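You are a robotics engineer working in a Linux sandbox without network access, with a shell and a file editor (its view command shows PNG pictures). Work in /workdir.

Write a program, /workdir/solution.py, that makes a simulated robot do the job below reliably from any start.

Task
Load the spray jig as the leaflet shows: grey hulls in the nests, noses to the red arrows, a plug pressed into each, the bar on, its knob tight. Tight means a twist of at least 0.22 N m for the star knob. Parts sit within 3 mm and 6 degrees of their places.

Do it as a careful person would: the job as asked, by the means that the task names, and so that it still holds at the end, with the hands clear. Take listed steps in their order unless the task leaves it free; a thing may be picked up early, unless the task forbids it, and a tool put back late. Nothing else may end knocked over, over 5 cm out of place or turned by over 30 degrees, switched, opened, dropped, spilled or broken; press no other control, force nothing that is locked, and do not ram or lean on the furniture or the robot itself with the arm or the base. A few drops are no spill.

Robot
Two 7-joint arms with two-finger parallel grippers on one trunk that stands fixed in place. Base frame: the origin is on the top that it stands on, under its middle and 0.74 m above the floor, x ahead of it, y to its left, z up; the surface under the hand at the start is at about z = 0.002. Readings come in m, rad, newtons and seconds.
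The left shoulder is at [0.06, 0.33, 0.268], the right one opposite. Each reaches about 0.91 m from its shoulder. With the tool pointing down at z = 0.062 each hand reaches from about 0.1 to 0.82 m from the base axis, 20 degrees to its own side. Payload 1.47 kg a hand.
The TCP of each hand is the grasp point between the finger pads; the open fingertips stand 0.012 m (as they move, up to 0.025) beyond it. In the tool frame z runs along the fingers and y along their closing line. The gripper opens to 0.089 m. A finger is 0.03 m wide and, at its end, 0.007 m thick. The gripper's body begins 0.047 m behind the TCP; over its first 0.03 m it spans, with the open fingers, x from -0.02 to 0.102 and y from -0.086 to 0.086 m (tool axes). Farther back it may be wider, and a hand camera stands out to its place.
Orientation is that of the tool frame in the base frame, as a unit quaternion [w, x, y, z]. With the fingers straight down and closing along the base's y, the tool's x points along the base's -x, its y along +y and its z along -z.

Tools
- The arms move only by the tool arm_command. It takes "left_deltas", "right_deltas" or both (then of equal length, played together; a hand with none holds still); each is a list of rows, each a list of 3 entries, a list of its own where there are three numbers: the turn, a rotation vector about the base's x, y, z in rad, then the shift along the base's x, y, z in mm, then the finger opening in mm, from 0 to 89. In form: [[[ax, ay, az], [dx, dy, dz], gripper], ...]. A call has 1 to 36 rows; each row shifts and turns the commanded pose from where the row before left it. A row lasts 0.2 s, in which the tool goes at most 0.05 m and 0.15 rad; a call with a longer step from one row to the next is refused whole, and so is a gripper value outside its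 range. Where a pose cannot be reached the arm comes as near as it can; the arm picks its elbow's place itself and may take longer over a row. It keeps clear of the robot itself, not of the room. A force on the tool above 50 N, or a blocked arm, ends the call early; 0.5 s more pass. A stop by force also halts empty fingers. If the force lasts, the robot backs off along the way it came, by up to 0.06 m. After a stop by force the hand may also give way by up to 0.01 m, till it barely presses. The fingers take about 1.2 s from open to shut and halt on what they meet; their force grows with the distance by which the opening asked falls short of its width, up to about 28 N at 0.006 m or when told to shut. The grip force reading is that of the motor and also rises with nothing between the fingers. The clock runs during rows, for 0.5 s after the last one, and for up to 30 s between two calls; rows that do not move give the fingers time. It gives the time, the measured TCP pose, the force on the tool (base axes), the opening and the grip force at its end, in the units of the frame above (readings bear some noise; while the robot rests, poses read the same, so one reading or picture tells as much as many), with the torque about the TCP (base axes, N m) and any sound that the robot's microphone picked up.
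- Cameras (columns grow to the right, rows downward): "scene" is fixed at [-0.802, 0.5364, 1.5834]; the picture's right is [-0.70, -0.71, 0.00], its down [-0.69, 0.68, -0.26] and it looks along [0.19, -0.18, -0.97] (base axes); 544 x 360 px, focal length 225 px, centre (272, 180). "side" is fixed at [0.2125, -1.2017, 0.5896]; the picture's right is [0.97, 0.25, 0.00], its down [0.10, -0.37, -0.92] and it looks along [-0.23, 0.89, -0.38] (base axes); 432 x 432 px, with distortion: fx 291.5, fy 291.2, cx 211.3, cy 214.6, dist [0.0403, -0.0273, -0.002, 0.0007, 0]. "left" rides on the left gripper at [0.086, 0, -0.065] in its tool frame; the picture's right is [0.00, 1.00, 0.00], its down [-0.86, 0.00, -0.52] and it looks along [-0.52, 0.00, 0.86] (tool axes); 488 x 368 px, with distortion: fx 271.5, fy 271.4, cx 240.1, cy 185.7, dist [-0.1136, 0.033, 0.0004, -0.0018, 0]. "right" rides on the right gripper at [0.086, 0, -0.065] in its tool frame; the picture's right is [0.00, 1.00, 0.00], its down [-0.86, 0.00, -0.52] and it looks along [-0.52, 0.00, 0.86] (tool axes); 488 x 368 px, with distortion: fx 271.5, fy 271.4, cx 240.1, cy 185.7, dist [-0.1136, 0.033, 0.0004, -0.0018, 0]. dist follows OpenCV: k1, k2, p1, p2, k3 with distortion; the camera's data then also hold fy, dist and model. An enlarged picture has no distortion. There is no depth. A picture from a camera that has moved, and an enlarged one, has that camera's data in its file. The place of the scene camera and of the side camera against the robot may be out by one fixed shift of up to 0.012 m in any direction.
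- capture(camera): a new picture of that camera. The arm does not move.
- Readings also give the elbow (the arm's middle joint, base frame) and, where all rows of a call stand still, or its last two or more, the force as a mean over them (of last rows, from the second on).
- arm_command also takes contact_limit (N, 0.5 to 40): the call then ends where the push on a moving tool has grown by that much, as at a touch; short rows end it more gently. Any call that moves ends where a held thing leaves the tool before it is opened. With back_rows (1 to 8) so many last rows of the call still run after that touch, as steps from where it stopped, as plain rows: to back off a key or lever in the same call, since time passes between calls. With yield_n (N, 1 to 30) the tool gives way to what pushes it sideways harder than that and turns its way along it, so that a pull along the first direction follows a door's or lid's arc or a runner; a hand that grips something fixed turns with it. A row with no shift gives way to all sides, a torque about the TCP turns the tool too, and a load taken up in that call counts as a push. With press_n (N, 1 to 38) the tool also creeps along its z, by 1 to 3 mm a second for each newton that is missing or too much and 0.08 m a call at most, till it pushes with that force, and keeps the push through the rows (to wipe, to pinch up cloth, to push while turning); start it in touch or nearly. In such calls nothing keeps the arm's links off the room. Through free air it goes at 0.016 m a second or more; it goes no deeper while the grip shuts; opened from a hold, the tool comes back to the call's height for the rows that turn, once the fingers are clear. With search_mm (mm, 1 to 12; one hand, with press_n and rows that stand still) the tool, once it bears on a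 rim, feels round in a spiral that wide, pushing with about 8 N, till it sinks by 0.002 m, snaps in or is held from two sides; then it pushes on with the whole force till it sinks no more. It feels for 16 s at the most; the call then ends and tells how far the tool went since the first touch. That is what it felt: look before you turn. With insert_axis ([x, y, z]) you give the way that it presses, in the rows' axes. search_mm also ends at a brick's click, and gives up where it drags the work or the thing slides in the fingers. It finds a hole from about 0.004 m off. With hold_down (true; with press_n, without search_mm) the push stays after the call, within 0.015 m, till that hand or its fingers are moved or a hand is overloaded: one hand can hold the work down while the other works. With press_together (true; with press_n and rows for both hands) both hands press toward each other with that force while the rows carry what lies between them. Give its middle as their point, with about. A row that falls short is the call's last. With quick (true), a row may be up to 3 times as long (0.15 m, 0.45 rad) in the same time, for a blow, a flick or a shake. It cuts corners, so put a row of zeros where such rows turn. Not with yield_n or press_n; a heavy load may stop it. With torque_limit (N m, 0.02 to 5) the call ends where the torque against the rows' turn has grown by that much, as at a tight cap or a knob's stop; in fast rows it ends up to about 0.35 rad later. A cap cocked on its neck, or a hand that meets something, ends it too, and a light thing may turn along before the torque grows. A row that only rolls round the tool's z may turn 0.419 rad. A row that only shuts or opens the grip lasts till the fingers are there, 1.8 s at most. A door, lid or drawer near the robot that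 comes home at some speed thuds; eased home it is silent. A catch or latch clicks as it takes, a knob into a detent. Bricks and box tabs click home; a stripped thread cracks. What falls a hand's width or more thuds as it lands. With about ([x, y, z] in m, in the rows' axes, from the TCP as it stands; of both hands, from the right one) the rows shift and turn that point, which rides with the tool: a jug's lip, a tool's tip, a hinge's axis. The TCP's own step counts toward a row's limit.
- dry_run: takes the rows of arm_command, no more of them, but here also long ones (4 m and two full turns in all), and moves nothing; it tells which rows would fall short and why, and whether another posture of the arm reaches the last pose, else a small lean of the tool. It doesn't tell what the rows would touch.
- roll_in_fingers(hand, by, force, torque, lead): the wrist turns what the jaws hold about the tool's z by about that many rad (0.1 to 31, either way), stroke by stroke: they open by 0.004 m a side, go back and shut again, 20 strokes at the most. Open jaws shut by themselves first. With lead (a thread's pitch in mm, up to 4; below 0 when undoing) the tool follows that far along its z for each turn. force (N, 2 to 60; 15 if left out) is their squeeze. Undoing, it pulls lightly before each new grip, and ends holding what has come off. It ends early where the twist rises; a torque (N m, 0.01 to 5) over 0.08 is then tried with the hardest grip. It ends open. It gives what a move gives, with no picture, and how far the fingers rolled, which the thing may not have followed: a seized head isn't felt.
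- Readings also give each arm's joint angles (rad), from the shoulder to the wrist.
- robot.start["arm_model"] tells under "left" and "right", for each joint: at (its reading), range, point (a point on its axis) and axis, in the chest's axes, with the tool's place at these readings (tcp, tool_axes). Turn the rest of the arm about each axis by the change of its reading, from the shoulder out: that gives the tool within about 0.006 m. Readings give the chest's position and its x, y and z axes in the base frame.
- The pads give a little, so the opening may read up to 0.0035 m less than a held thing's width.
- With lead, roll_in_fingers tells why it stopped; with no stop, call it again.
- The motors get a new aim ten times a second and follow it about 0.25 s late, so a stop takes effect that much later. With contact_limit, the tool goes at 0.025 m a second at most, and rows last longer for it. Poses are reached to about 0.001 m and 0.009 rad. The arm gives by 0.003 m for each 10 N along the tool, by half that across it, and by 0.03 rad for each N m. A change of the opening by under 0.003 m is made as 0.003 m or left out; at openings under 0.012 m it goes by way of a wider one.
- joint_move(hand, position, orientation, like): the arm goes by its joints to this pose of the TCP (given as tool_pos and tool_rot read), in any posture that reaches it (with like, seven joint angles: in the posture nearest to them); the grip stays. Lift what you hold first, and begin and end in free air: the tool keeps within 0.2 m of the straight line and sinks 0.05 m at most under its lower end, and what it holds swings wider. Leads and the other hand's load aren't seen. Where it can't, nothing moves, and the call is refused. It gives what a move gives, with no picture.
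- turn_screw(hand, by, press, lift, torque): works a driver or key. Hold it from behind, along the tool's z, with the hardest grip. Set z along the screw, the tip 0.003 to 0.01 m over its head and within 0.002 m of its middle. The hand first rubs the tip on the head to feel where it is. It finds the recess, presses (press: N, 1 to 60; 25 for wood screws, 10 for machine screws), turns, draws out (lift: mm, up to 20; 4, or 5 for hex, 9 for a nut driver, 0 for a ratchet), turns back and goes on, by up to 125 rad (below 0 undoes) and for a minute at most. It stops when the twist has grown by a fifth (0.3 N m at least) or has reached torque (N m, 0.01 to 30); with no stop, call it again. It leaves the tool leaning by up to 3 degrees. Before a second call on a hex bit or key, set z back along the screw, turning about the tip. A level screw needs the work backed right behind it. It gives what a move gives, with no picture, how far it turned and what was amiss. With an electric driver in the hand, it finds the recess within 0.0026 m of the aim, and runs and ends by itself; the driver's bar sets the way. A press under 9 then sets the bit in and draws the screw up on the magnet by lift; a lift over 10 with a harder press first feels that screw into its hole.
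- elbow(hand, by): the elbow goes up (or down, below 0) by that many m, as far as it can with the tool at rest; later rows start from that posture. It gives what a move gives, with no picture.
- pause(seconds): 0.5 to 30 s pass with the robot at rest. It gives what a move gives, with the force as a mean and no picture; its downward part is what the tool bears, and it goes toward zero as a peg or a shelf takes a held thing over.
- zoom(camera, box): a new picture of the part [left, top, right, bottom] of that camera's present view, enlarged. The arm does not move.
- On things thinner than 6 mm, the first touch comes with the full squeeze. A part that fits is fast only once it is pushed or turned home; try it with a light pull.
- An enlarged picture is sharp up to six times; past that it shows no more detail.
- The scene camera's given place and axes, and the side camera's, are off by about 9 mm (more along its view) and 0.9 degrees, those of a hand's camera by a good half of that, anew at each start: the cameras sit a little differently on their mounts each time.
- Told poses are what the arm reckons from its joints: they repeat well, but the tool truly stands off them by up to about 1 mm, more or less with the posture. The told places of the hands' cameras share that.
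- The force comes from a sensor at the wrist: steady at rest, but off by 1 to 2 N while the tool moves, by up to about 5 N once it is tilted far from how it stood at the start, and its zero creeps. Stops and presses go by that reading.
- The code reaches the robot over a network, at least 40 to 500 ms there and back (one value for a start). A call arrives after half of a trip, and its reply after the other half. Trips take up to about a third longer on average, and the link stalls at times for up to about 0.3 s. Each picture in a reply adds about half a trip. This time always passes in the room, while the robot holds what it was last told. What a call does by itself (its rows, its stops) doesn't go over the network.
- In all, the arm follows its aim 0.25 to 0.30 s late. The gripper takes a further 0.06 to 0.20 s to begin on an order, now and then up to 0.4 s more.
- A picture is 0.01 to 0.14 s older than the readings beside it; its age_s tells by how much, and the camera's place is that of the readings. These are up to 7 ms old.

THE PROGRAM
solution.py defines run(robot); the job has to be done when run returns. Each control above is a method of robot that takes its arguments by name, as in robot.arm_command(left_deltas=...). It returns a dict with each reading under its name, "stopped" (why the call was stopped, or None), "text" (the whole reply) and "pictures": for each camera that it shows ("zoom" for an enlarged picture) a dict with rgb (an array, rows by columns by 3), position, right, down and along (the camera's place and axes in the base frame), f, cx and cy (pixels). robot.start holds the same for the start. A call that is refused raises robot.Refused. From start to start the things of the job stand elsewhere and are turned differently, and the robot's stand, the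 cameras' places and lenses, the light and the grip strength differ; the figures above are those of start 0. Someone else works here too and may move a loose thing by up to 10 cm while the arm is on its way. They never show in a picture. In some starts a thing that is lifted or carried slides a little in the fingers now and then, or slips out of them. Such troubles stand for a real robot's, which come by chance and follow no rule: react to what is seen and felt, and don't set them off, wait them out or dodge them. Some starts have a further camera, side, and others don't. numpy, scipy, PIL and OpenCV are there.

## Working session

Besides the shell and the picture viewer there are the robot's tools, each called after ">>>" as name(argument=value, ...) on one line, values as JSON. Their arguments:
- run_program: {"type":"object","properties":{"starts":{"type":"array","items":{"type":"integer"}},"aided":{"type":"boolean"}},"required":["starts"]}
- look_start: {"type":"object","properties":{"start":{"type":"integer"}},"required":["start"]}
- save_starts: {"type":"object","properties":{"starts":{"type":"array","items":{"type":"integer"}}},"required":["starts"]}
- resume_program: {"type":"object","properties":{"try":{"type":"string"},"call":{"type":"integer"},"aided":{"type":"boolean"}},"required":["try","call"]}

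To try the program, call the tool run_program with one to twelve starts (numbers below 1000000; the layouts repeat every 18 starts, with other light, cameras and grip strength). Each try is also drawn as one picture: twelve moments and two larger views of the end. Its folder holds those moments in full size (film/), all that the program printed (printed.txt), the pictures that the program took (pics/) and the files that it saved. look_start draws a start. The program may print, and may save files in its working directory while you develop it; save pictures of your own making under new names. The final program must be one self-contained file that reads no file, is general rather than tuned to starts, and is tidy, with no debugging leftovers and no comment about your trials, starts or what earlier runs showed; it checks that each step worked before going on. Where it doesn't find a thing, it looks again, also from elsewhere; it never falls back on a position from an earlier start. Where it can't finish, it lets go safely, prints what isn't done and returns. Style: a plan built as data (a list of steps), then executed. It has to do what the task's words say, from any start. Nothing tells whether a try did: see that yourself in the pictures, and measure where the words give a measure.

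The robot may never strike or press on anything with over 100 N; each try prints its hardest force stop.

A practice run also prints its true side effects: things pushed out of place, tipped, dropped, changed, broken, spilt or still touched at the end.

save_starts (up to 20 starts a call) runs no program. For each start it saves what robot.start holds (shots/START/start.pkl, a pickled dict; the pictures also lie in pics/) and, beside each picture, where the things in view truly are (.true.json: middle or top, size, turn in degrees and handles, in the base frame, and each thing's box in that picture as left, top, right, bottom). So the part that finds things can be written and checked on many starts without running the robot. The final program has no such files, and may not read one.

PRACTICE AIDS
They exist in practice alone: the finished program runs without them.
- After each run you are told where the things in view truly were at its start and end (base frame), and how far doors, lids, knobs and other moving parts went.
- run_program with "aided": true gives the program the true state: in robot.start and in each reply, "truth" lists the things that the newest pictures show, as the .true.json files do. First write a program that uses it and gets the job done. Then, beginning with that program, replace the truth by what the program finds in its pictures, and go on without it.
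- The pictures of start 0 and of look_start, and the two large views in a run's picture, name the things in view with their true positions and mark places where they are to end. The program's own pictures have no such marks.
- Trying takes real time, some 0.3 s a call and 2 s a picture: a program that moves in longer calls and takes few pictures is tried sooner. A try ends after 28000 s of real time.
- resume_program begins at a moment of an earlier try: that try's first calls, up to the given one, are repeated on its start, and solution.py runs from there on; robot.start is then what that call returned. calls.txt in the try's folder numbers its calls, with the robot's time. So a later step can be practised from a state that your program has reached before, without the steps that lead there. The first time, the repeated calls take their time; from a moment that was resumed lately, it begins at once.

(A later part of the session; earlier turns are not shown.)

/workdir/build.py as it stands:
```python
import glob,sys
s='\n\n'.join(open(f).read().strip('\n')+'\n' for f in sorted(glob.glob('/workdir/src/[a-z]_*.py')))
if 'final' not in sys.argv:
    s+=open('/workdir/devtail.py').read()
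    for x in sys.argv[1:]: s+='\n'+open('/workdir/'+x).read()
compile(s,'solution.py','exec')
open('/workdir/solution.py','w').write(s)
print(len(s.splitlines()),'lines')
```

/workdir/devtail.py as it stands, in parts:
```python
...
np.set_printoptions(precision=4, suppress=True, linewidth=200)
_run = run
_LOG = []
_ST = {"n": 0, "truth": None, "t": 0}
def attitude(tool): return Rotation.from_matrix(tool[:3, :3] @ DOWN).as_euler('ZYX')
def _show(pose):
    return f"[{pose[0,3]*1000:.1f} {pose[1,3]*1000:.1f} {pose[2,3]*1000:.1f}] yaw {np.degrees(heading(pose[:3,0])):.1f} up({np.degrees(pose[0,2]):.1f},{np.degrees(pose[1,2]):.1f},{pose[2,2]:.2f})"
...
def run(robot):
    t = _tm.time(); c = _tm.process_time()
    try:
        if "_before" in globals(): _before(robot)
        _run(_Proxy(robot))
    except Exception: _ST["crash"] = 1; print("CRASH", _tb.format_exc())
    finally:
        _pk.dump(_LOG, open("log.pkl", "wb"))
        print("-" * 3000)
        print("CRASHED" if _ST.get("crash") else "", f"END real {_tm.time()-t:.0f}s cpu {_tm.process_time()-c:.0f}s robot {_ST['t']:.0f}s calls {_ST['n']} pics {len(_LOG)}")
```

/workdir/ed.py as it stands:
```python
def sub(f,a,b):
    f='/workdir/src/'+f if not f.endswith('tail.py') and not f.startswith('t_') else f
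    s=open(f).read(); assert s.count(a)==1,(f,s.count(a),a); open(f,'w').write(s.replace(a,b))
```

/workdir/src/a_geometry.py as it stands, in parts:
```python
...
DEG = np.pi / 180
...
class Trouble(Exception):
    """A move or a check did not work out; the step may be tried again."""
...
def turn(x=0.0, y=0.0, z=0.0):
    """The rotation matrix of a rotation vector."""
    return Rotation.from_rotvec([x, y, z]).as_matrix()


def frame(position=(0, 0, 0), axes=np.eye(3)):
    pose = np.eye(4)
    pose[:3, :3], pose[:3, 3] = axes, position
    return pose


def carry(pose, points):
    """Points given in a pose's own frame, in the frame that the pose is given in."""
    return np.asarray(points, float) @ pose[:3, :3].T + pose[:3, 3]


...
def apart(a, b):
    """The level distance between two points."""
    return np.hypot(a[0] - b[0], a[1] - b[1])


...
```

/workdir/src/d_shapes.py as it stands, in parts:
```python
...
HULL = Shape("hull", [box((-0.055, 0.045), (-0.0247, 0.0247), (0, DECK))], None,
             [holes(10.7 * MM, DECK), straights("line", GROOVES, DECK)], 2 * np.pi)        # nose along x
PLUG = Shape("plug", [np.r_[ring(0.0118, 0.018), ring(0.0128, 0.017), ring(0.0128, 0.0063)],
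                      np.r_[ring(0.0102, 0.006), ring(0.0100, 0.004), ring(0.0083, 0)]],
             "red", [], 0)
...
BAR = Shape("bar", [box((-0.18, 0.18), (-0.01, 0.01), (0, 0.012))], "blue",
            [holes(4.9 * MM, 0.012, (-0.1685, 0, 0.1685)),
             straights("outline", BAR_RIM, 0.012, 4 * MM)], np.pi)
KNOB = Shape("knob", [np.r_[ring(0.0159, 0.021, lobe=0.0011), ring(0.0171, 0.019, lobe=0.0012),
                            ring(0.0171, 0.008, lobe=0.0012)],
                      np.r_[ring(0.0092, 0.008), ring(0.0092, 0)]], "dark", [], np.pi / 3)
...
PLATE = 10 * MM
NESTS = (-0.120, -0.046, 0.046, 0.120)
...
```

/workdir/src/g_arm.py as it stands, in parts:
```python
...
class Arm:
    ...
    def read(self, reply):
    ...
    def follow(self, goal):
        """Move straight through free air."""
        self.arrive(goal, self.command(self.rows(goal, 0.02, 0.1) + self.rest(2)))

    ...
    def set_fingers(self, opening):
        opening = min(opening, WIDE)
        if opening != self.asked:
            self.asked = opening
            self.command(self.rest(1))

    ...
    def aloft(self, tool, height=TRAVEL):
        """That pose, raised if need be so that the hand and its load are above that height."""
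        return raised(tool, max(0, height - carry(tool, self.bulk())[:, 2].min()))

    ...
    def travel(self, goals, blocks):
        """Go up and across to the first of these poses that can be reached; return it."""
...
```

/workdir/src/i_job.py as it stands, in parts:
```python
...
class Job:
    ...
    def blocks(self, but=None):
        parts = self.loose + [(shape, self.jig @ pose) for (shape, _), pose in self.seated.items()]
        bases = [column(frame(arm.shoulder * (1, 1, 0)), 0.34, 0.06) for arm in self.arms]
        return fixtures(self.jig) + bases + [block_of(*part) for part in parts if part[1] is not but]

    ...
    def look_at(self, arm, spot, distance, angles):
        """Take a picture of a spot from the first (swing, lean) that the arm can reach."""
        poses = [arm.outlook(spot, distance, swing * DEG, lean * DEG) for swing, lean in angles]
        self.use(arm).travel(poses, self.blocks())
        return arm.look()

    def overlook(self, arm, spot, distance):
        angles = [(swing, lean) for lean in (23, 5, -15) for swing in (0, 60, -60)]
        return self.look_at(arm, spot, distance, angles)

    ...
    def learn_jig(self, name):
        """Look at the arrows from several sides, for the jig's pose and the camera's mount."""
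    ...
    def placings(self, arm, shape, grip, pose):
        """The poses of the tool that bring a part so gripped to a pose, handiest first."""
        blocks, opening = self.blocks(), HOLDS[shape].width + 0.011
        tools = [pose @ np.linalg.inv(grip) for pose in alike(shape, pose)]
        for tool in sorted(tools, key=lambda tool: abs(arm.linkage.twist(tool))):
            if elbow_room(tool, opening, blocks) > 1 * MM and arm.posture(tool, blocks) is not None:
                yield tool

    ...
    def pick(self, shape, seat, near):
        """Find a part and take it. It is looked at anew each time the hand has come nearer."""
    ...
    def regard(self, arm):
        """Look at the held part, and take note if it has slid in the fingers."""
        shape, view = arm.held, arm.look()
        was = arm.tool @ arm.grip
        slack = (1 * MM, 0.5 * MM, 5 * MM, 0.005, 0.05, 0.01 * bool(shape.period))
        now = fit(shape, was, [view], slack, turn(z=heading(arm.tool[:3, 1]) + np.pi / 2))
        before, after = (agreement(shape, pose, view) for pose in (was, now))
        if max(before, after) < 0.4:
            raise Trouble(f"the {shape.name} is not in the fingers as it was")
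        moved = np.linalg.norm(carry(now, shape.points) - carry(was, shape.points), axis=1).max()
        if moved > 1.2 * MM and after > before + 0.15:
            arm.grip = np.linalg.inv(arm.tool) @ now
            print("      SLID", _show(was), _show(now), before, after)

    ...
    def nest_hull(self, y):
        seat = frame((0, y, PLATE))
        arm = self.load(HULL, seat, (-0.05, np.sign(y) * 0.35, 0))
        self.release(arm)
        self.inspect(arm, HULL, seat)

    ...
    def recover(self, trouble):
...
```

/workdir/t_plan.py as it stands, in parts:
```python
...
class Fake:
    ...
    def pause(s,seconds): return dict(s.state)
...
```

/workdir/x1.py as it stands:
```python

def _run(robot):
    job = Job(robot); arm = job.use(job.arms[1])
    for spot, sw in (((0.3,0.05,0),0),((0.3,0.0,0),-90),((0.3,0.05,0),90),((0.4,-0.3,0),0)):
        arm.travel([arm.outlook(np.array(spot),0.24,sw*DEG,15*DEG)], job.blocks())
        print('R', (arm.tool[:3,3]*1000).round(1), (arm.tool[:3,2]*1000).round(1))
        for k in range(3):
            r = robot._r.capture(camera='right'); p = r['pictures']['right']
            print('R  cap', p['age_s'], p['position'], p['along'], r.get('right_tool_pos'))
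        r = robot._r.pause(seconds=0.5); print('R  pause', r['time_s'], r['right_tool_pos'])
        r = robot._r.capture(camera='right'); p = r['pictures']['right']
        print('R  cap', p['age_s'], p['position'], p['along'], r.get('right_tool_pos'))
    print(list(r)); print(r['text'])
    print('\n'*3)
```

View /workdir/a.png

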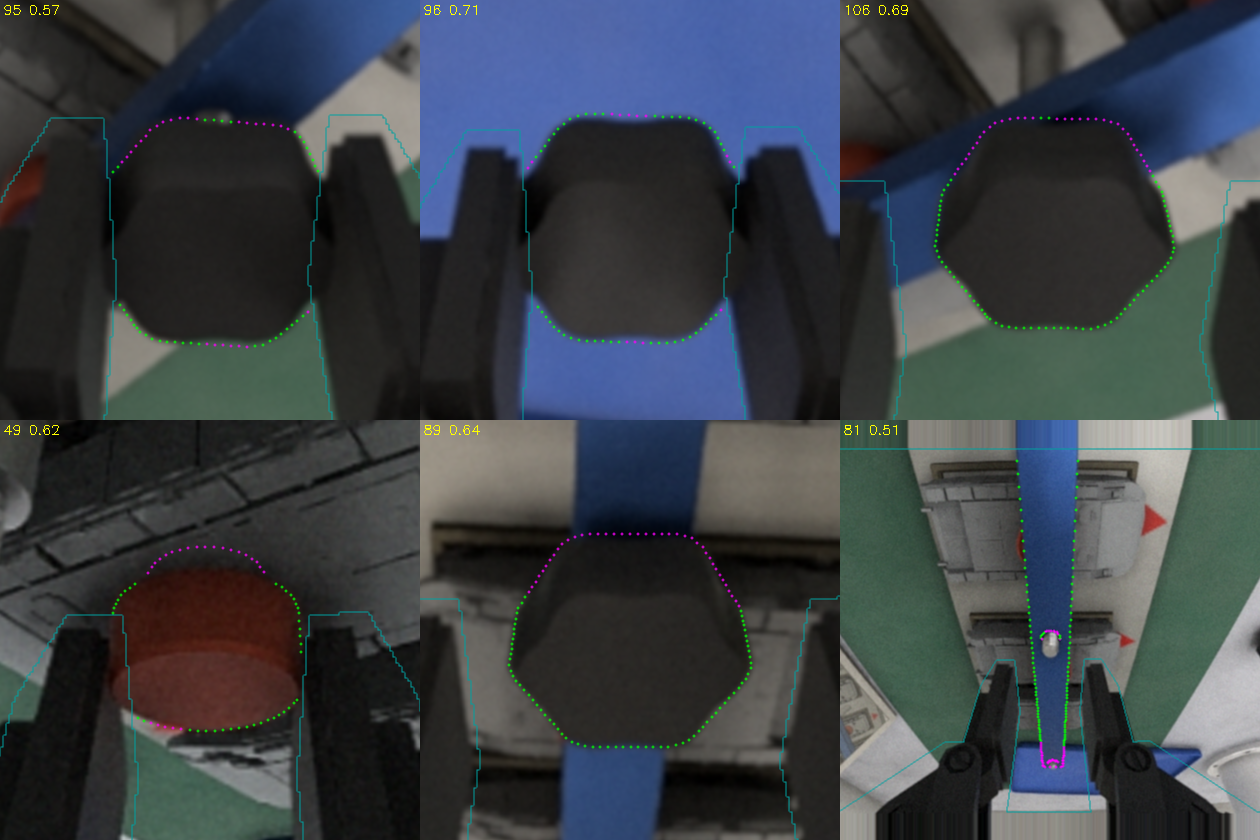

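```bash
cd /workdir; n=$(grep -n "slipped" runs/024_start18/printed.txt | head -1 | cut -d: -f1); W=190 ./L 024_start18 $((n-5)) $((n+10)); n=$(grep -n "done: bar" runs/024_start19/printed.txt | head -1 | cut -d: -f1); sed -n "$n,\$p" runs/024_start19/printed.txt | grep -v "^$" | sed -E 's/ +/ /g' | cut -c1-230 | head -40
```

```text
 #95 pic36 r look<pick<load<nest_hull 
 fit track hull x1 [461.7 -235.3 5.7] yaw 10.2 moved [0.1 0.2 -0.9] agree [0.96] | true [0.456, -0.237, 0.017] yaw 100.0 tilt 0 err [2.8 1.2 -0.6]
 fit track hull x3 [461.5 -235.4 5.8] yaw 10.1 moved [-0.1 0.1 -0.8] agree [0.99, 0.94, 0.96] | true [0.456, -0.237, 0.017] yaw 100.0 tilt 0 err [2.6 1.1 -0.4]
 #96 135s r set_fingers<pick<load<nest_hull [433.5 -240.7 39.6] [-169.8 12. 0. ] F[0.0, -0.1, 0.2] w50.0 
 #97 136s r follow<pick<load<nest_hull [432.5 -241.2 112. ] [-170. 12.3 0. ] F[0.1, -0.1, -0.2] w36.7 stopped in row 5 (right hand): the held thing left the tool; the commanded pose is now t
hull in nest 4: the hull slipped out of the fingers
 #98 138s r set_fingers<release<recover [432.9 -241. 112.3] [-170.1 12.3 0. ] F[0.0, 0.2, -0.2] w48.1 
 #99 139s r follow<release<recover [432.9 -241. 112.3] [-170.1 12.3 0. ] F[-0.1, 0.0, -0.1] w48.1 
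 #100 140s r follow<recover [432.9 -241. 112.3] [-170.1 12.3 0. ] F[-0.1, 0.1, -0.1] w48.1 
 #101 142s r swing<travel<look_at<overlook [384.6 -250.3 246.4] [-166.7 22.8 0.2] F[0.1, 0.5, -0.1] w48.1 
 #102 pic37 r look<look_at<overlook<search 
 sight hull [453.5 -236.6 4.1] yaw 10.1 agree 0.91 | true [0.449, -0.238, 0.017] yaw 100.0 tilt 0 err [1.5 0.9 -2.2]
 sight hull [313.1 20.7 2.9] yaw 179.9 agree 0.85 | true [0.319, 0.014, 0.021] yaw -90.0 tilt 0 err [-2.9 6.7 -7.3]
 sight plug [336.5 -253.1 3.0] yaw 0.0 agree 1.00 | true [0.338, -0.254, 0.015] yaw -82.0 tilt 0 err [-1.5 0.9 -3. ]
 sight bar [439.1 66.9 1.9] yaw -95.6 agree 0.98 | true [0.438, 0.065, 0.008] yaw -96.0 tilt 0 err [1.1 1.9 -0.1]
 #103 144s r set_fingers<pick<load<nest_hull [384.8 -250.6 246.1] [-166.9 22.9 -0.2] F[0.6, 0.0, -0.4] w64.9 
done: bar on its posts
 #237 388s l swing<travel<look_at<overlook [ 97.2 23.7 235.7] [166.5 23.1 0.1] q[ 1.65 -0.63 0.06 2.63 -0.4 1.13 1.64] E[ 67 461 535] F[-0.4, -0.1, 0.2] w30.7 
 #238 pic83 l look<look_at<overlook<search 
 sight knob [24.1 -181.1 3.2] yaw -9.0 up(0.0,0.0,1.00) agree 1.00 | true [0.022, -0.182, 0.011] yaw 49.0 tilt 0 err [2.1 0.9 2.7]
 #239 394s l swing<travel<park<use [349.6 441. 249.9] [-159.2 0. 0. ] q[-0.35 -0.57 -0.01 2.5 -0.01 1.22 0. ] E[-47 292 543] F[-0.2, 0.2, -0.2] w30.7 
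 #240 395s r set_fingers<pick<load<screw_knob [ 350.2 -419.8 249.5] [162.9 -0.2 0. ] q[-0.29 -0.59 -0. 2.51 -0. 1.23 0. ] E[ -55 -296 540] F[0.2, -0.4, 0.0] w49.6 
 #241 399s r swing<travel<pick<load [ 24. -181.3 105.1] [-68.8 -22.1 0.2] q[ 1.89 -0.63 -0.04 2.94 -0.06 1.22 -0.05] E[ 103 -454 535] F[0.2, -0.6, 0.3] w49.6 
 #242 pic84 r look<pick<load<screw_knob 
 fit pick knob x1 [20.6 -180.6 2.4] yaw -10.3 up(0.0,0.0,1.00) moved [-3.5 0.4 -0.8] agree [0.65] | true [0.022, -0.182, 0.011] yaw 49.0 tilt 0 err [-1.4 1.4 1.9]
 fit track knob x1 [20.7 -180.9 1.9] yaw -10.6 up(0.0,0.0,1.00) moved [ 0.1 -0.3 -0.4] agree [0.69] | true [0.022, -0.182, 0.011] yaw 49.0 tilt 0 err [-1.3 1.1 1.4]
 fit track knob x1 [20.7 -180.9 1.9] yaw -10.6 up(0.0,0.0,1.00) moved [ 0.1 -0.3 -0.4] agree [0.69] | true [0.022, -0.182, 0.011] yaw 49.0 tilt 0 err [-1.3 1.1 1.4]
 #243 401s r follow<pick<load<screw_knob [ 21.3 -181.2 61.6] [-70.5 -22.2 0.1] q[ 1.88 -0.47 -0.03 2.99 -0.04 1. -0.03] E[ 87 -411 553] F[0.7, -0.7, 0.5] w49.6 
 #244 pic85 r look<pick<load<screw_knob 
 fit track knob x1 [20.7 -180.9 1.9] yaw -10.6 up(0.0,0.0,1.00) moved [0. 0. 0.] agree [0.0] | true [0.072, -0.239, 0.011] yaw 56.0 tilt 0 err [-51.3 58.1 1.4]
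knob tight: the knob has been moved
 #245 404s r follow<recover [ 21.2 -181.5 105.1] [-70.4 -22.1 0.1] q[ 1.87 -0.63 -0.02 2.94 -0.03 1.22 -0.04] E[ 99 -453 536] F[0.4, -0.6, -0.3] w49.6 
 #246 joint_move REFUSED it found no way there; nothing moved
 #247 406s r swing<travel<look_at<overlook [ 26.1 -153.2 251.3] [-76.6 5.3 -0.1] q[ 1.78 -1.24 -0.02 2.81 -0.01 1.48 -0.03] E[ 115 -585 412] F[0.4, -0.9, 0.6] w49.6 
 #248 pic86 r look<look_at<overlook<search 
 sight knob [71.4 -237.5 3.0] yaw 53.6 up(0.0,0.0,1.00) agree 0.93 | true [0.072, -0.239, 0.011] yaw 56.0 tilt 0 err [-0.6 1.5 2.5]
 #249 412s r swing<travel<park<use [ 349.9 -419.5 250.4] [162.8 -0.1 -0.3] q[-0.29 -0.6 -0.01 2.51 0. 1.23 0. ] E[ -56 -296 540] F[0.2, -0.4, 0.3] w49.6 
 #250 413s l set_fingers<pick<load<screw_knob [349.9 440.8 249.8] [-159.3 0. -0.1] q[-0.35 -0.57 -0.01 2.5 -0.01 1.22 0. ] E[-47 292 543] F[-0.4, 0.2, -0.1] w39.7 
knob tight: the left arm can't get there
 #251 415s l follow<recover [349.9 440.8 249.9] [-159.3 0. -0.1] q[-0.35 -0.57 -0.01 2.5 -0.01 1.22 0. ] E[-47 292 543] F[-0.1, 0.3, -0.3] w39.7 
 #252 418s r swing<travel<look_at<overlook [ 82.8 -211.6 251. ] [-96.9 4.9 0.2] q[ 1.33 -1.53 0.02 2.86 0.02 1.73 -0.11] E[ -10 -612 333] F[0.1, 0.0, 0.5] w49.6 
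 #253 pic87 r look<look_at<overlook<search 
 sight knob [71.8 -237.7 2.9] yaw -3.5 up(0.0,0.0,1.00) agree 0.95 | true [0.072, -0.239, 0.011] yaw 56.0 tilt 0 err [-0.2 1.3 2.4]
 #254 423s r swing<travel<park<use [ 350.5 -420.4 249.9] [163. 0.1 -0.2] q[-0.29 -0.6 -0.01 2.51 -0. 1.22 -0. ] E[ -56 -296 540] F[0.1, -0.6, -0.3] w49.6 
 #255 424s l set_fingers<pick<load<screw_knob [350. 440.8 249.8] [-159.3 0. -0.1] q[-0.35 -0.57 -0.01 2.5 -0.01 1.22 0. ] E[-47 292 543] F[-0.1, 0.1, -0.1] w49.6 
knob tight: the left arm can't get there
 #256 426s l follow<recover [350. 440.8 249.8] [-159.3 0. -0.1] q[-0.35 -0.57 -0.01 2.5 -0.01 1.22 0. ] E[-47 292 543] F[-0.2, 0.2, -0.1] w49.6 
 #257 430s r swing<travel<look_at<overlook [ 83.2 -212. 250.8] [-97.4 5.1 0.1] q[ 1.33 -1.53 0.02 2.86 0.02 1.73 -0.11] E[ -11 -612 332] F[0.4, -0.7, 0.6] w49.6 
 #258 pic88 r look<look_at<overlook<search 
 sight knob [71.9 -237.7 2.9] yaw -3.2 up(0.0,0.0,1.00) agree 0.92 | true [0.072, -0.239, 0.011] yaw 56.0 tilt 0 err [-0.1 1.3 2.4]
 #259 434s r swing<travel<park<use [ 350.2 -419.9 250.3] [163. 0.1 -0.2] q[-0.29 -0.6 -0.01 2.51 -0. 1.22 0. ] E[ -57 -296 540] F[0.2, -0.5, 0.1] w49.6 
knob tight: the left arm can't get there
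 #260 436s l follow<recover [350. 440.8 249.8] [-159.3 0. -0.1] q[-0.35 -0.57 -0.01 2.5 -0.01 1.22 0. ] E[-47 292 543] F[-0.5, 0.1, -0.3] w49.6 
 #261 440s r swing<travel<look_at<overlook [ 83.5 -211.7 250.8] [-97.3 5. 0.1] q[ 1.32 -1.53 0.02 2.86 0.02 1.73 -0.11] E[ -12 -612 332] F[0.7, -0.2, 0.2] w49.6 
 #262 pic89 r look<look_at<overlook<search 
 sight knob [72.1 -237.5 2.9] yaw -3.4 up(0.0,0.0,1.00) agree 0.95 | true [0.072, -0.239, 0.011] yaw 56.0 tilt 0 err [0.1 1.5 2.4]
```

```bash
cd /workdir; cat > x_drop.py <<'E'
def _run(robot):
    rng = np.random.default_rng(int(abs(robot.start["right_tool_pos"][0]) * 1e4 + np.asarray(robot.start["pictures"]["left"]["rgb"]).sum()) % 100000)
    job = Job(robot)
    for n in ("right", "left"): job.learn_jig(n)
    def views(arm, shape, near):
        job.overlook(arm, near * (1, 1, 0), 0.34)
        c = [x for x in _ST["truth"] if x["name"].endswith(shape.name) and not any(apart(x["centre"], k) < 0.004 for k in known)]
        if not c: print("DROP", shape.name, "not seen"); return
        t = min(c, key=lambda x: apart(x["centre"], near))
        print("DROP", shape.name, "from", near.round(3), "to", t["centre"], "tilt", t.get("tilt"), "yaw", t["yaw"], "dist", round(apart(t["centre"], near), 3), "jig", carry(np.linalg.inv(job.jig), t["centre"]).round(3), "pic", len(_LOG))
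        spot = np.array(t["centre"]); known.append(spot)
        for d, ang in ((0.2, [(0, 23), (0, 5)]), (0.2, [(50, -30), (30, -25), (60, -10)]), (0.2, [(-50, -30), (-30, -25), (-60, -10)])):
            try: job.look_at(arm, spot, d, ang)
            except Trouble as e: print("   noview", e)
        job.seated[shape, 10 + len(known)] = np.linalg.inv(job.jig) @ frame(spot - shape.middle)
    def drop(shape, seat, near, where, lean):
        try:
            arm = job.pick(shape, seat, carry(job.jig, near))
            start = arm.aim
            if where > 0:
                tool = next(job.placings(arm, shape, arm.grip, arm.jig @ seat))
                goal = frame(start[:3, 3] + where * (tool - start)[:3, 3] * (1, 1, 0), tool[:3, :3])
                arm.travel([goal], job.blocks())
            arm.follow(arm.aloft(arm.aim @ frame(axes=turn(y=lean * DEG)), 0.07 if where else 0.05))
            at = carry(arm.tool @ arm.grip, shape.middle)
            arm.held = None; arm.set_fingers(arm.opening + 0.006)
            robot.pause(seconds=2)
            views(arm, shape, at)
        except Trouble as e:
            print("TROUBLE", e)
            try: job.recover(e)
            except Trouble: pass
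        job.lost = None
    known = []
    mode = MODE
    if mode == "hull":
        for n, where in zip((1, 0, 2, 3), rng.permutation([0, 1, 0.6, 1])):
            drop(HULL, frame((0, NESTS[n], PLATE)), (-0.05, np.sign(NESTS[n]) * 0.35, 0), where, rng.uniform(-45, 45))
        drop(KNOB, frame((0, 0, 0.062)), (0.15, 0, 0), 0, rng.uniform(-15, 15))
    else:
        for n in (1, 0, 2, 3):
            for _ in range(3):
                try: job.nest_hull(NESTS[n]); break
                except Trouble as e: job.recover(e)
        for n, where in zip((2, 3, 1, 0), rng.permutation([0, 1, 0.8, 1])):
            drop(PLUG, frame((0, NESTS[n], 0.0256)), (0.05, np.sign(NESTS[n]) * 0.35, 0), where, rng.uniform(-12, 12))
        drop(KNOB, frame((0, 0, 0.062)), (0.15, 0, 0), rng.choice([0.5, 1]), rng.uniform(-12, 12))
        drop(BAR, frame((0, 0, 0.043), turn(z=np.pi / 2)), (-0.13, 0, 0), rng.choice([0, 0.6, 1]), rng.uniform(-5, 5))
E
python3 - <<'E'
from ed import sub
sub('i_job.py','''        if max(before, after) < 0.4:
            raise Trouble(f"the {shape.name} is not in the fingers as it was")
''','')
E
(echo 'MODE="plug"'; cat x_drop.py) > x1.py; python3 build.py x1.py
```

```text
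1366 lines
```

>>> run_program(starts=[2,3,4,6,7,8], aided=true)

```text
start 2: the program ran to its end; ended at 300 s after 220 calls; force stops 0; side effects: none; picture: runs/025_start2/film.png
truly, at the start (base frame, m): primed hull middle [0.367, 0.358, 0.017], turned -63.0 degrees; primed hull middle [0.402, 0.283, 0.017], turned -68.0 degrees; primed hull middle [0.344, -0.356, 0.017], turned 97.0 degrees; primed hull middle [0.351, -0.438, 0.017], turned -87.0 degrees; clamp bar middle [0.485, -0.109, 0.008], turned -89.0 degrees; masking plug middle [0.259, 0.307, 0.015], turned -65.0 degrees; masking plug middle [0.293, 0.233, 0.015], turned -65.0 degrees; masking plug middle [0.224, -0.366, 0.015], turned -85.0 degrees; masking plug middle [0.231, -0.448, 0.015], turned -85.0 degrees; star knob middle [0.224, 0.022, 0.012], turned -175.0 degrees; blue kitting tray middle [0.303, -0.401, 0.007], turned -85.0 degrees; leaflet middle [0.647, 0.0, 0.133], turned -89.0 degrees; blue kitting tray middle [0.344, 0.302, 0.007], turned -65.0 degrees
truly, at the end (base frame, m): primed hull middle [0.369, 0.006, 0.021], turned -90.0 degrees; primed hull middle [0.37, 0.079, 0.021], turned -90.0 degrees; primed hull middle [0.37, -0.085, 0.021], turned -90.0 degrees; primed hull middle [0.367, -0.16, 0.021], turned -90.0 degrees; clamp bar middle [0.486, -0.109, 0.008], turned -88.0 degrees; masking plug middle [0.308, 0.265, 0.015], turned -64.0 degrees; masking plug middle [0.328, 0.209, 0.015], turned 157.0 degrees; masking plug middle [0.367, -0.123, 0.04], turned 34.0 degrees; masking plug middle [0.365, -0.085, 0.037], turned -40.0 degrees; star knob middle [0.146, -0.038, 0.016], turned 80.0 degrees; leaflet middle [0.647, 0.0, 0.133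], turned -89.0 degrees; blue kitting tray middle [0.344, 0.302, 0.007], turned -65.0 degrees; blue kitting tray middle [0.303, -0.401, 0.007], turned -85.0 degrees
---------------------------------------------------------------------------------------------------------------------------------------------------------------------------------------------------------------------------------------------------------------------------------------------------------------------------------------------------------------------------------------------------------------------------------------------------------------------------------------------------------------------------------------------------------------------------------------------------------------------------------------------------------------------------------------------------------------------------------------------------------------------------------------------------------------------------------------------------------------------------------------------------------------------------------------------------------------------------------------------------------------------------------------------------------------------------------------------------------------------------------------------------------------------------------------------------------------------------------------------------------------------------------------------------------------------------------------------------------------------------------------------------------------------------------------------------------------------------------------------------------------------------------------------------------------------------------------------------------------------------------------------------------------------------------------------------------------------------------------------------------------------------------------------------------------------------------------------------------------------------------------------------------------------------------------------------------------------------------------------------------------------------------------------------------------------------------------------------------------------------------------------------------------------------------------------------------------------------------------------------------------------------------------------------------------------------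--------------------------------------------------------------------------------------------------------------------------------------------------------------------------------------------------------------------
 END real 265s cpu 12s robot 300s calls 220 pics 84

start 3: the program ran to its end; ended at 365 s after 251 calls; force stops 0; side effects: none; picture: runs/025_start3/film.png
truly, at the start (base frame, m): primed hull middle [0.348, 0.384, 0.017], turned -97.0 degrees; primed hull middle [0.335, 0.304, 0.017], turned -102.0 degrees; primed hull middle [0.355, -0.275, 0.017], turned 102.0 degrees; primed hull middle [0.369, -0.356, 0.017], turned -82.0 degrees; clamp bar middle [0.51, 0.041, 0.008], turned -91.0 degrees; masking plug middle [0.23, 0.404, 0.015], turned -99.0 degrees; masking plug middle [0.217, 0.323, 0.015], turned -99.0 degrees; masking plug middle [0.237, -0.295, 0.015], turned -80.0 degrees; masking plug middle [0.251, -0.376, 0.015], turned -80.0 degrees; star knob middle [0.178, 0.058, 0.011], turned 75.0 degrees; leaflet middle [0.643, -0.027, 0.133], turned -88.0 degrees; blue kitting tray middle [0.318, -0.323, 0.007], turned -80.0 degrees; blue kitting tray middle [0.297, 0.351, 0.007], turned -99.0 degrees
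truly, at the end (base frame, m): primed hull middle [0.371, 0.129, 0.021], turned -90.0 degrees; primed hull middle [0.37, 0.056, 0.021], turned -90.0 degrees; primed hull middle [0.369, -0.037, 0.021], turned -90.0 degrees; primed hull middle [0.368, -0.11, 0.021], turned -90.0 degrees; clamp bar middle [0.457, 0.021, 0.008], turned -91.0 degrees; masking plug middle [0.449, 0.229, 0.011], turned -39.0 degrees; masking plug middle [0.39, 0.004, 0.02], turned 123.0 degrees; masking plug middle [0.366, -0.036, 0.034], turned -47.0 degrees; masking plug middle [0.214, -0.345, 0.015], turned 170.0 degrees; star knob middle [0.272, 0.034, 0.012], turned 49.0 degrees; leaflet middle [0.643, -0.027, 0.133], turned -88.0 degrees; blue kitting tray middle [0.318, -0.323, 0.007], turned -80.0 degrees; shipping label middle [0.259, -0.71, 0.075], turned -90.0 degrees; label feeder middle [0.285, -0.71, 0.038], turned -90.0 degrees; green model box middle [0.074, -0.67, 0.021], turned -2.0 degrees; blue kitting tray middle [0.297, 0.351, 0.007], turned -99.0 degrees
------------------------------------------------------------------------------------------------------------------------------------------------------------------------------------------------------------------------------------------------------------------------------------------------------------------------------------------------------------------------------------------------------------------------------------------------------------------------------------------------------------------------------------------------------------------------------------------------------------------------------------------------------------------------------------------------------------------------------------------------------------------------------------------------------------------------------------------------------------------------------------------------------------------------------------------------------------------------------------------------------------------------------------------------------------------------------------------------------------------------------------------------------------------------------------------------------------------------------------------------------------------------------------------------------------------------------------------------------------------------------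-----------------------------------------------------------------------------------------------------------------------------------------------------------------------------------------------------------------------------------------------------------------------------------------------------------------------------------------------------------------------------------------------------------------------------------------------------------------------------------------------------------------------------------------------------------------------------------------------------------------------------------------------------------------------------------------------------------------------------------------------------------------------------------------------------------------------------------------------------------------------------------------------------------------------------------------------------------------------------------------------------------------------------------------------------------------------------------------------------------------------------------------------------------------
 END real 323s cpu 14s robot 364s calls 251 pics 95

start 4: the program ran to its end; ended at 340 s after 243 calls; force stops 0; side effects: none; picture: runs/025_start4/film.png
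truly, at the start (base frame, m): primed hull middle [0.348, 0.402, 0.017], turned -95.0 degrees; primed hull middle [0.338, 0.321, 0.017], turned -100.0 degrees; primed hull middle [0.37, -0.316, 0.017], turned 83.0 degrees; primed hull middle [0.357, -0.397, 0.017], turned -101.0 degrees; clamp bar middle [0.453, -0.014, 0.008], turned -84.0 degrees; masking plug middle [0.229, 0.417, 0.015], turned -97.0 degrees; masking plug middle [0.219, 0.335, 0.015], turned -97.0 degrees; masking plug middle [0.252, -0.297, 0.015], turned -99.0 degrees; masking plug middle [0.238, -0.378, 0.015], turned -99.0 degrees; star knob middle [0.192, -0.136, 0.012], turned -145.0 degrees; leaflet middle [0.601, -0.035, 0.133], turned -90.0 degrees; blue kitting tray middle [0.319, -0.35, 0.007], turned -99.0 degrees; blue kitting tray middle [0.299, 0.367, 0.007], turned -97.0 degrees
truly, at the end (base frame, m): primed hull middle [0.318, 0.13, 0.021], turned -90.0 degrees; primed hull middle [0.319, 0.056, 0.021], turned -90.0 degrees; primed hull middle [0.32, -0.11, 0.021], turned -90.0 degrees; primed hull middle [0.319, -0.036, 0.021], turned -90.0 degrees; clamp bar middle [0.405, -0.001, 0.008], turned -89.0 degrees; masking plug middle [0.217, 0.178, 0.014], turned -118.0 degrees; masking plug middle [0.2, 0.307, 0.015], turned 65.0 degrees; masking plug middle [0.433, -0.106, 0.011], turned 156.0 degrees; masking plug middle [0.315, -0.036, 0.038], turned -36.0 degrees; star knob middle [0.341, 0.016, 0.024], turned -177.0 degrees; leaflet middle [0.601, -0.035, 0.133], turned -90.0 degrees; blue kitting tray middle [0.319, -0.35, 0.007], turned -99.0 degrees; shipping label middle [0.209, -0.71, 0.075], turned -90.0 degrees; label feeder middle [0.235, -0.71, 0.038],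 turned -90.0 degrees; blue kitting tray middle [0.298, 0.367, 0.007], turned -97.0 degrees
----------------------------------------------------------------------------------------------------------------------------------------------------------------------------------------------------------------------------------------------------------------------------------------------------------------------------------------------------------------------------------------------------------------------------------------------------------------------------------------------------------------------------------------------------------------------------------------------------------------------------------------------------------------------------------------------------------------------------------------------------------------------------------------------------------------------------------------------------------------------------------------------------------------------------------------------------------------------------------------------------------------------------------------------------------------------------------------------------------------------------------------------------------------------------------------------------------------------------------------------------------------------------------------------------------------------------------------------------------------------------------------------------------------------------------------------------------------------------------------------------------------------------------------------------------------------------------------------------------------------------------------------------------------------------------------------------------------------------------------------------------------------------------------------------------------------------------------------------------------------------------------------------------------------------------------------------------------------------------------------------------------------------------------------------------------------------------------------------------------------------------------------------------------------------------------------------------------------------------------------------------------------------------------------------------------------------------------------------------------------------------------------------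-------------------------------------------------------------------------------------------------------------------------------------------
 END real 308s cpu 13s robot 340s calls 243 pics 92

start 6: the program ran to its end; ended at 364 s after 255 calls; force stops 0; side effects: none; picture: runs/025_start6/film.png
truly, at the start (base frame, m): primed hull middle [0.418, 0.328, 0.017], turned -82.0 degrees; primed hull middle [0.426, 0.246, 0.017], turned -87.0 degrees; primed hull middle [0.324, -0.352, 0.017], turned 84.0 degrees; primed hull middle [0.312, -0.433, 0.017], turned -100.0 degrees; clamp bar middle [0.462, -0.058, 0.008], turned -89.0 degrees; masking plug middle [0.299, 0.316, 0.015], turned -84.0 degrees; masking plug middle [0.307, 0.234, 0.015], turned -84.0 degrees; masking plug middle [0.205, -0.334, 0.015], turned -98.0 degrees; masking plug middle [0.193, -0.415, 0.015], turned -98.0 degrees; star knob middle [0.188, -0.129, 0.011], turned 15.0 degrees; blue kitting tray middle [0.377, 0.282, 0.007], turned -84.0 degrees; blue kitting tray middle [0.274, -0.386, 0.007], turned -98.0 degrees; leaflet middle [0.638, -0.049, 0.133], turned -89.0 degrees
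truly, at the end (base frame, m): primed hull middle [0.369, 0.006, 0.021], turned -90.0 degrees; primed hull middle [0.368, 0.08, 0.021], turned -90.0 degrees; primed hull middle [0.369, -0.16, 0.021], turned -90.0 degrees; primed hull middle [0.367, -0.086, 0.021], turned -90.0 degrees; clamp bar middle [0.467, -0.06, 0.008], turned -85.0 degrees; masking plug middle [0.236, 0.101, 0.011], turned -92.0 degrees; masking plug middle [0.365, 0.007, 0.034], turned -120.0 degrees; masking plug middle [0.453, -0.177, 0.014], turned 93.0 degrees; masking plug middle [0.231, -0.438, 0.015], turned -145.0 degrees; star knob middle [0.209, -0.038, 0.014], turned 167.0 degrees; leaflet middle [0.638, -0.049, 0.133], turned -89.0 degrees; blue kitting tray middle [0.274, -0.385, 0.007], turned -98.0 degrees; shipping label middle [0.259, -0.76, 0.075], turned -90.0 degrees; label feeder middle [0.285, -0.76, 0.038], turned -90.0 degrees; blue kitting tray middle [0.377, 0.282, 0.007], turned -84.0 degrees; green model box middle [0.074, -0.72, 0.021], turned -2.0 degrees
-------------------------------------------------------------------------------------------------------------------------------------------------------------------------------------------------------------------------------------------------------------------------------------------------------------------------------------------------------------------------------------------------------------------------------------------------------------------------------------------------------------------------------------------------------------------------------------------------------------------------------------------------------------------------------------------------------------------------------------------------------------------------------------------------------------------------------------------------------------------------------------------------------------------------------------------------------------------------------------------------------------------------------------------------------------------------------------------------------------------------------------------------------------------------------------------------------------------------------------------------------------------------------------------------------------------------------------------------------------------------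----------------------------------------------------------------------------------------------------------------------------------------------------------------------------------------------------------------------------------------------------------------------------------------------------------------------------------------------------------------------------------------------------------------------------------------------------------------------------------------------------------------------------------------------------------------------------------------------------------------------------------------------------------------------------------------------------------------------------------------------------------------------------------------------------------------------------------------------------------------------------------------------------------------------------------------------------------------------------------------------------------------------------------------------------------------------------------------------------------------------------------------------------------------------
 END real 325s cpu 14s robot 363s calls 255 pics 96

start 7: the program ran to its end; ended at 329 s after 225 calls; force stops 0; side effects: none; picture: runs/025_start7/film.png
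truly, at the start (base frame, m): primed hull middle [0.334, 0.429, 0.017], turned -63.0 degrees; primed hull middle [0.369, 0.355, 0.017], turned -68.0 degrees; primed hull middle [0.365, -0.31, 0.017], turned 79.0 degrees; primed hull middle [0.346, -0.39, 0.017], turned -105.0 degrees; clamp bar middle [0.503, 0.003, 0.008], turned -92.0 degrees; masking plug middle [0.226, 0.377, 0.015], turned -65.0 degrees; masking plug middle [0.261, 0.303, 0.015], turned -65.0 degrees; masking plug middle [0.248, -0.283, 0.015], turned -103.0 degrees; masking plug middle [0.229, -0.363, 0.015], turned -103.0 degrees; star knob middle [0.205, -0.043, 0.011], turned 175.0 degrees; leaflet middle [0.638, -0.09, 0.133], turned -89.0 degrees; blue kitting tray middle [0.312, -0.34, 0.007], turned -103.0 degrees; blue kitting tray middle [0.311, 0.372, 0.007], turned -65.0 degrees
truly, at the end (base frame, m): primed hull middle [0.369, 0.056, 0.021], turned -90.0 degrees; primed hull middle [0.369, 0.13, 0.021], turned -90.0 degrees; primed hull middle [0.37, -0.11, 0.021], turned -90.0 degrees; primed hull middle [0.369, -0.037, 0.021], turned -90.0 degrees; clamp bar middle [0.503, -0.001, 0.008], turned -92.0 degrees; masking plug middle [0.226, 0.377, 0.015], turned -65.0 degrees; masking plug middle [0.296, 0.378, 0.018], turned -44.0 degrees; masking plug middle [0.366, -0.11, 0.037], turned -75.0 degrees; masking plug middle [0.394, -0.022, 0.04], turned -64.0 degrees; star knob middle [0.308, -0.034, 0.028], turned -39.0 degrees; leaflet middle [0.638, -0.09, 0.133], turned -89.0 degrees; blue kitting tray middle [0.312, -0.34, 0.007], turned -103.0 degrees; shipping label middle [0.259, -0.71, 0.075], turned -90.0 degrees; label feeder middle [0.285, -0.71, 0.038], turned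 -90.0 degrees; green model box middle [0.074, -0.67, 0.021], turned -2.0 degrees
--------------------------------------------------------------------------------------------------------------------------------------------------------------------------------------------------------------------------------------------------------------------------------------------------------------------------------------------------------------------------------------------------------------------------------------------------------------------------------------------------------------------------------------------------------------------------------------------------------------------------------------------------------------------------------------------------------------------------------------------------------------------------------------------------------------------------------------------------------------------------------------------------------------------------------------------------------------------------------------------------------------------------------------------------------------------------------------------------------------------------------------------------------------------------------------------------------------------------------------------------------------------------------------------------------------------------------------------------------------------------------------------------------------------------------------------------------------------------------------------------------------------------------------------------------------------------------------------------------------------------------------------------------------------------------------------------------------------------------------------------------------------------------------------------------------------------------------------------------------------------------------------------------------------------------------------------------------------------------------------------------------------------------------------------------------------------------------------------------------------------------------------------------------------------------------------------------------------------------------------------------------------------------------------------------------------------------------------------------------------------------------------------------------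---------------------------------------------------------------------------------------------------------------------------------
 END real 297s cpu 13s robot 328s calls 225 pics 88

start 8: the program ran to its end; ended at 298 s after 248 calls; force stops 0; side effects: none; picture: runs/025_start8/film.png
truly, at the start (base frame, m): primed hull middle [0.473, 0.425, 0.017], turned -72.0 degrees; primed hull middle [0.497, 0.346, 0.017], turned -77.0 degrees; primed hull middle [0.432, -0.316, 0.017], turned 85.0 degrees; primed hull middle [0.421, -0.397, 0.017], turned -99.0 degrees; clamp bar middle [0.48, -0.011, 0.008], turned -94.0 degrees; masking plug middle [0.358, 0.391, 0.015], turned -74.0 degrees; masking plug middle [0.382, 0.312, 0.015], turned -74.0 degrees; masking plug middle [0.313, -0.3, 0.015], turned -97.0 degrees; masking plug middle [0.302, -0.381, 0.015], turned -97.0 degrees; star knob middle [0.159, -0.034, 0.011], turned 150.0 degrees; blue kitting tray middle [0.382, -0.35, 0.007], turned -97.0 degrees; blue kitting tray middle [0.442, 0.373, 0.007], turned -74.0 degrees; leaflet middle [0.639, -0.009, 0.133], turned -90.0 degrees
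truly, at the end (base frame, m): primed hull middle [0.367, 0.056, 0.021], turned -90.0 degrees; primed hull middle [0.369, 0.13, 0.021], turned -90.0 degrees; primed hull middle [0.369, -0.11, 0.021], turned -90.0 degrees; primed hull middle [0.368, -0.036, 0.021], turned -90.0 degrees; clamp bar middle [0.366, 0.01, 0.054], turned -90.0 degrees; masking plug middle [0.393, 0.149, 0.04], turned 16.0 degrees; masking plug middle [0.361, 0.275, 0.015], turned 32.0 degrees; masking plug middle [0.247, 0.011, 0.011], turned -120.0 degrees; masking plug middle [0.365, -0.109, 0.037], turned -62.0 degrees; star knob middle [0.261, -0.075, 0.012], turned -13.0 degrees; blue kitting tray middle [0.382, -0.351, 0.007], turned -97.0 degrees; leaflet middle [0.639, -0.009, 0.133], turned -90.0 degrees; shipping label middle [0.259, -0.71, 0.075], turned -90.0 degrees; label feeder middle [0.285, -0.71, 0.038], turned -90.0 degrees; green model box middle [0.074, -0.67, 0.021], turned -2.0 degrees; blue kitting tray middle [0.442, 0.372, 0.007], turned -74.0 degrees
------------------------------------------------------------------------------------------------------------------------------------------------------------------------------------------------------------------------------------------------------------------------------------------------------------------------------------------------------------------------------------------------------------------------------------------------------------------------------------------------------------------------------------------------------------------------------------------------------------------------------------------------------------------------------------------------------------------------------------------------------------------------------------------------------------------------------------------------------------------------------------------------------------------------------------------------------------------------------------------------------------------------------------------------------------------------------------------------------------------------------------------------------------------------------------------------------------------------------------------------------------------------------------------------------------------------------------------------------------------------------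-----------------------------------------------------------------------------------------------------------------------------------------------------------------------------------------------------------------------------------------------------------------------------------------------------------------------------------------------------------------------------------------------------------------------------------------------------------------------------------------------------------------------------------------------------------------------------------------------------------------------------------------------------------------------------------------------------------------------------------------------------------------------------------------------------------------------------------------------------------------------------------------------------------------------------------------------------------------------------------------------------------------------------------------------------------------------------------------------------------------------------------------------------------------
 END real 275s cpu 12s robot 298s calls 248 pics 96
```

```bash
cd /workdir; grep -h -E "^(DROP|TROUBLE|CRASH)" runs/025_*/printed.txt | sed -E 's/ +/ /g' | cut -c1-170; python3 - <<'E'
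s=open('devtail.py').read()
s=s.replace('''_run = run
''','''_run = run
_print = print
_OUT = open("dev.txt", "w")
def print(*a): _print(*a, file=_OUT, flush=True)
''',1)
s=s.replace('''        print("-" * 3000)
        print("CRASHED" if _ST.get("crash") else "", f"END real {_tm.time()-t:.0f}s cpu {_tm.process_time()-c:.0f}s robot {_ST['t']:.0f}s calls {_ST['n']} pics {len(_LOG)}")''','''        end = ("CRASHED" if _ST.get("crash") else "") + f" END real {_tm.time()-t:.0f}s cpu {_tm.process_time()-c:.0f}s robot {_ST['t']:.0f}s calls {_ST['n']} pics {len(_LOG)}"
        print(end); _print(end)''')
open('devtail.py','w').write(s)
E
sed -i 's/printed.txt/dev.txt/g' L S; for d in runs/02[345]_*; do cp $d/printed.txt $d/dev.txt; done; (echo 'MODE="hull"'; cat x_drop.py) > x1.py; python3 build.py x1.py
```

```text
DROP plug from [ 0.362 -0.089 0.088] to [0.365, -0.085, 0.037] tilt 22 yaw -40.0 dist 0.005 jig [-0. 0.045 0.037] pic 47
DROP plug from [ 0.362 -0.163 0.087] to [0.367, -0.123, 0.04] tilt 148 yaw 34.0 dist 0.04 jig [-0.002 0.083 0.04 ] pic 56
DROP plug from [0.296 0.231 0.087] to [0.328, 0.209, 0.015] tilt 180 yaw 157.0 dist 0.039 jig [ 0.037 -0.249 0.015] pic 65
TROUBLE the plug has been moved
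TROUBLE the knob slipped out of the fingers
DROP bar from [ 0.487 -0.109 0.084] to [0.486, -0.109, 0.008] tilt 0 yaw -88.0 dist 0.001 jig [-0.121 0.068 0.008] pic 81
DROP plug from [ 0.363 -0.036 0.088] to [0.366, -0.036, 0.034] tilt 0 yaw -47.0 dist 0.003 jig [-0.001 0.046 0.034] pic 47
DROP plug from [ 0.246 -0.376 0.087] to [0.214, -0.345, 0.015] tilt 180 yaw 170.0 dist 0.044 jig [0.149 0.355 0.015] pic 56
DROP plug from [0.364 0.056 0.087] to [0.39, 0.004, 0.02] tilt 14 yaw 123.0 dist 0.058 jig [-0.025 0.005 0.02 ] pic 64
DROP plug from [0.34 0.183 0.087] to [0.449, 0.229, 0.011] tilt 0 yaw -39.0 dist 0.118 jig [-0.083 -0.22 0.011] pic 74
DROP knob from [0.272 0.034 0.088] to [0.272, 0.034, 0.012] tilt 0 yaw 49.0 dist 0.0 jig [ 0.093 -0.024 0.012] pic 83
DROP bar from [0.423 0.022 0.084] to [0.457, 0.021, 0.008] tilt 180 yaw -91.0 dist 0.034 jig [-0.092 -0.012 0.008] pic 92
DROP plug from [ 0.316 -0.035 0.088] to [0.315, -0.036, 0.038] tilt 51 yaw -36.0 dist 0.001 jig [-0. 0.045 0.039] pic 46
DROP plug from [ 0.31 -0.113 0.087] to [0.432, -0.106, 0.011] tilt 0 yaw 156.0 dist 0.122 jig [-0.117 0.115 0.012] pic 55
DROP plug from [0.217 0.335 0.087] to [0.2, 0.307, 0.015] tilt 180 yaw 65.0 dist 0.033 jig [ 0.115 -0.298 0.016] pic 64
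DROP plug from [0.301 0.184 0.088] to [0.217, 0.178, 0.014] tilt 90 yaw -118.0 dist 0.084 jig [ 0.098 -0.169 0.015] pic 72
DROP knob from [0.317 0.007 0.088] to [0.341, 0.016, 0.024] tilt 51 yaw -177.0 dist 0.025 jig [-0.026 -0.007 0.025] pic 80
DROP bar from [ 0.371 -0.001 0.09 ] to [0.405, -0.001, 0.008] tilt 180 yaw -89.0 dist 0.034 jig [-0.09 0.01 0.009] pic 89
DROP plug from [ 0.197 -0.417 0.087] to [0.231, -0.438, 0.015] tilt 180 yaw -145.0 dist 0.04 jig [0.137 0.397 0.015] pic 50
DROP plug from [ 0.361 -0.162 0.088] to [0.44, -0.18, 0.016] tilt 37 yaw 26.0 dist 0.081 jig [-0.074 0.141 0.016] pic 58
DROP plug from [0.365 0.006 0.088] to [0.365, 0.007, 0.034] tilt 0 yaw -120.0 dist 0.001 jig [-0. -0.047 0.034] pic 67
DROP plug from [0.348 0.129 0.087] to [0.236, 0.101, 0.011] tilt 180 yaw -92.0 dist 0.115 jig [ 0.128 -0.142 0.011] pic 76
DROP knob from [ 0.276 -0.08 0.089] to [0.209, -0.038, 0.014] tilt 51 yaw 167.0 dist 0.079 jig [ 0.156 -0.003 0.014] pic 84
DROP bar from [ 0.463 -0.058 0.084] to [0.467, -0.06, 0.008] tilt 0 yaw -85.0 dist 0.005 jig [-0.102 0.021 0.008] pic 93
DROP plug from [ 0.361 -0.039 0.087] to [0.394, -0.022, 0.04] tilt 180 yaw -64.0 dist 0.037 jig [-0.029 0.033 0.04 ] pic 46
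DROP plug from [ 0.361 -0.112 0.088] to [0.366, -0.11, 0.037] tilt 28 yaw -75.0 dist 0.005 jig [-0.001 0.121 0.037] pic 57
TROUBLE the plug has been moved
DROP plug from [0.306 0.369 0.087] to [0.296, 0.378, 0.018] tilt 60 yaw -44.0 dist 0.013 jig [ 0.068 -0.367 0.018] pic 69
DROP knob from [ 0.286 -0.016 0.089] to [0.308, -0.034, 0.028] tilt 136 yaw -39.0 dist 0.029 jig [0.057 0.045 0.028] pic 77
DROP bar from [0.503 0.002 0.084] to [0.503, -0.001, 0.008] tilt 0 yaw -92.0 dist 0.003 jig [-0.138 0.012 0.008] pic 86
DROP plug from [ 0.368 -0.034 0.087] to [0.251, 0.004, 0.011] tilt 180 yaw -121.0 dist 0.123 jig [0.114 0.006 0.011] pic 48
DROP plug from [ 0.366 -0.109 0.087] to [0.365, -0.109, 0.038] tilt 32 yaw -62.0 dist 0.001 jig [-0.001 0.119 0.038] pic 57
DROP plug from [0.364 0.122 0.087] to [0.393, 0.149, 0.04] tilt 178 yaw 16.0 dist 0.039 jig [-0.028 -0.139 0.04 ] pic 66
DROP plug from [0.377 0.312 0.087] to [0.361, 0.275, 0.015] tilt 180 yaw 32.0 dist 0.041 jig [ 0.004 -0.265 0.015] pic 75
DROP knob from [ 0.264 -0.015 0.089] to [0.261, -0.075, 0.012] tilt 0 yaw -13.0 dist 0.06 jig [0.103 0.085 0.012] pic 84
DROP bar from [0.364 0.01 0.084] to [0.366, 0.01, 0.054] tilt 2 yaw -90.0 dist 0.002 jig [-0.001 0. 0.054] pic 93
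1369 lines
```

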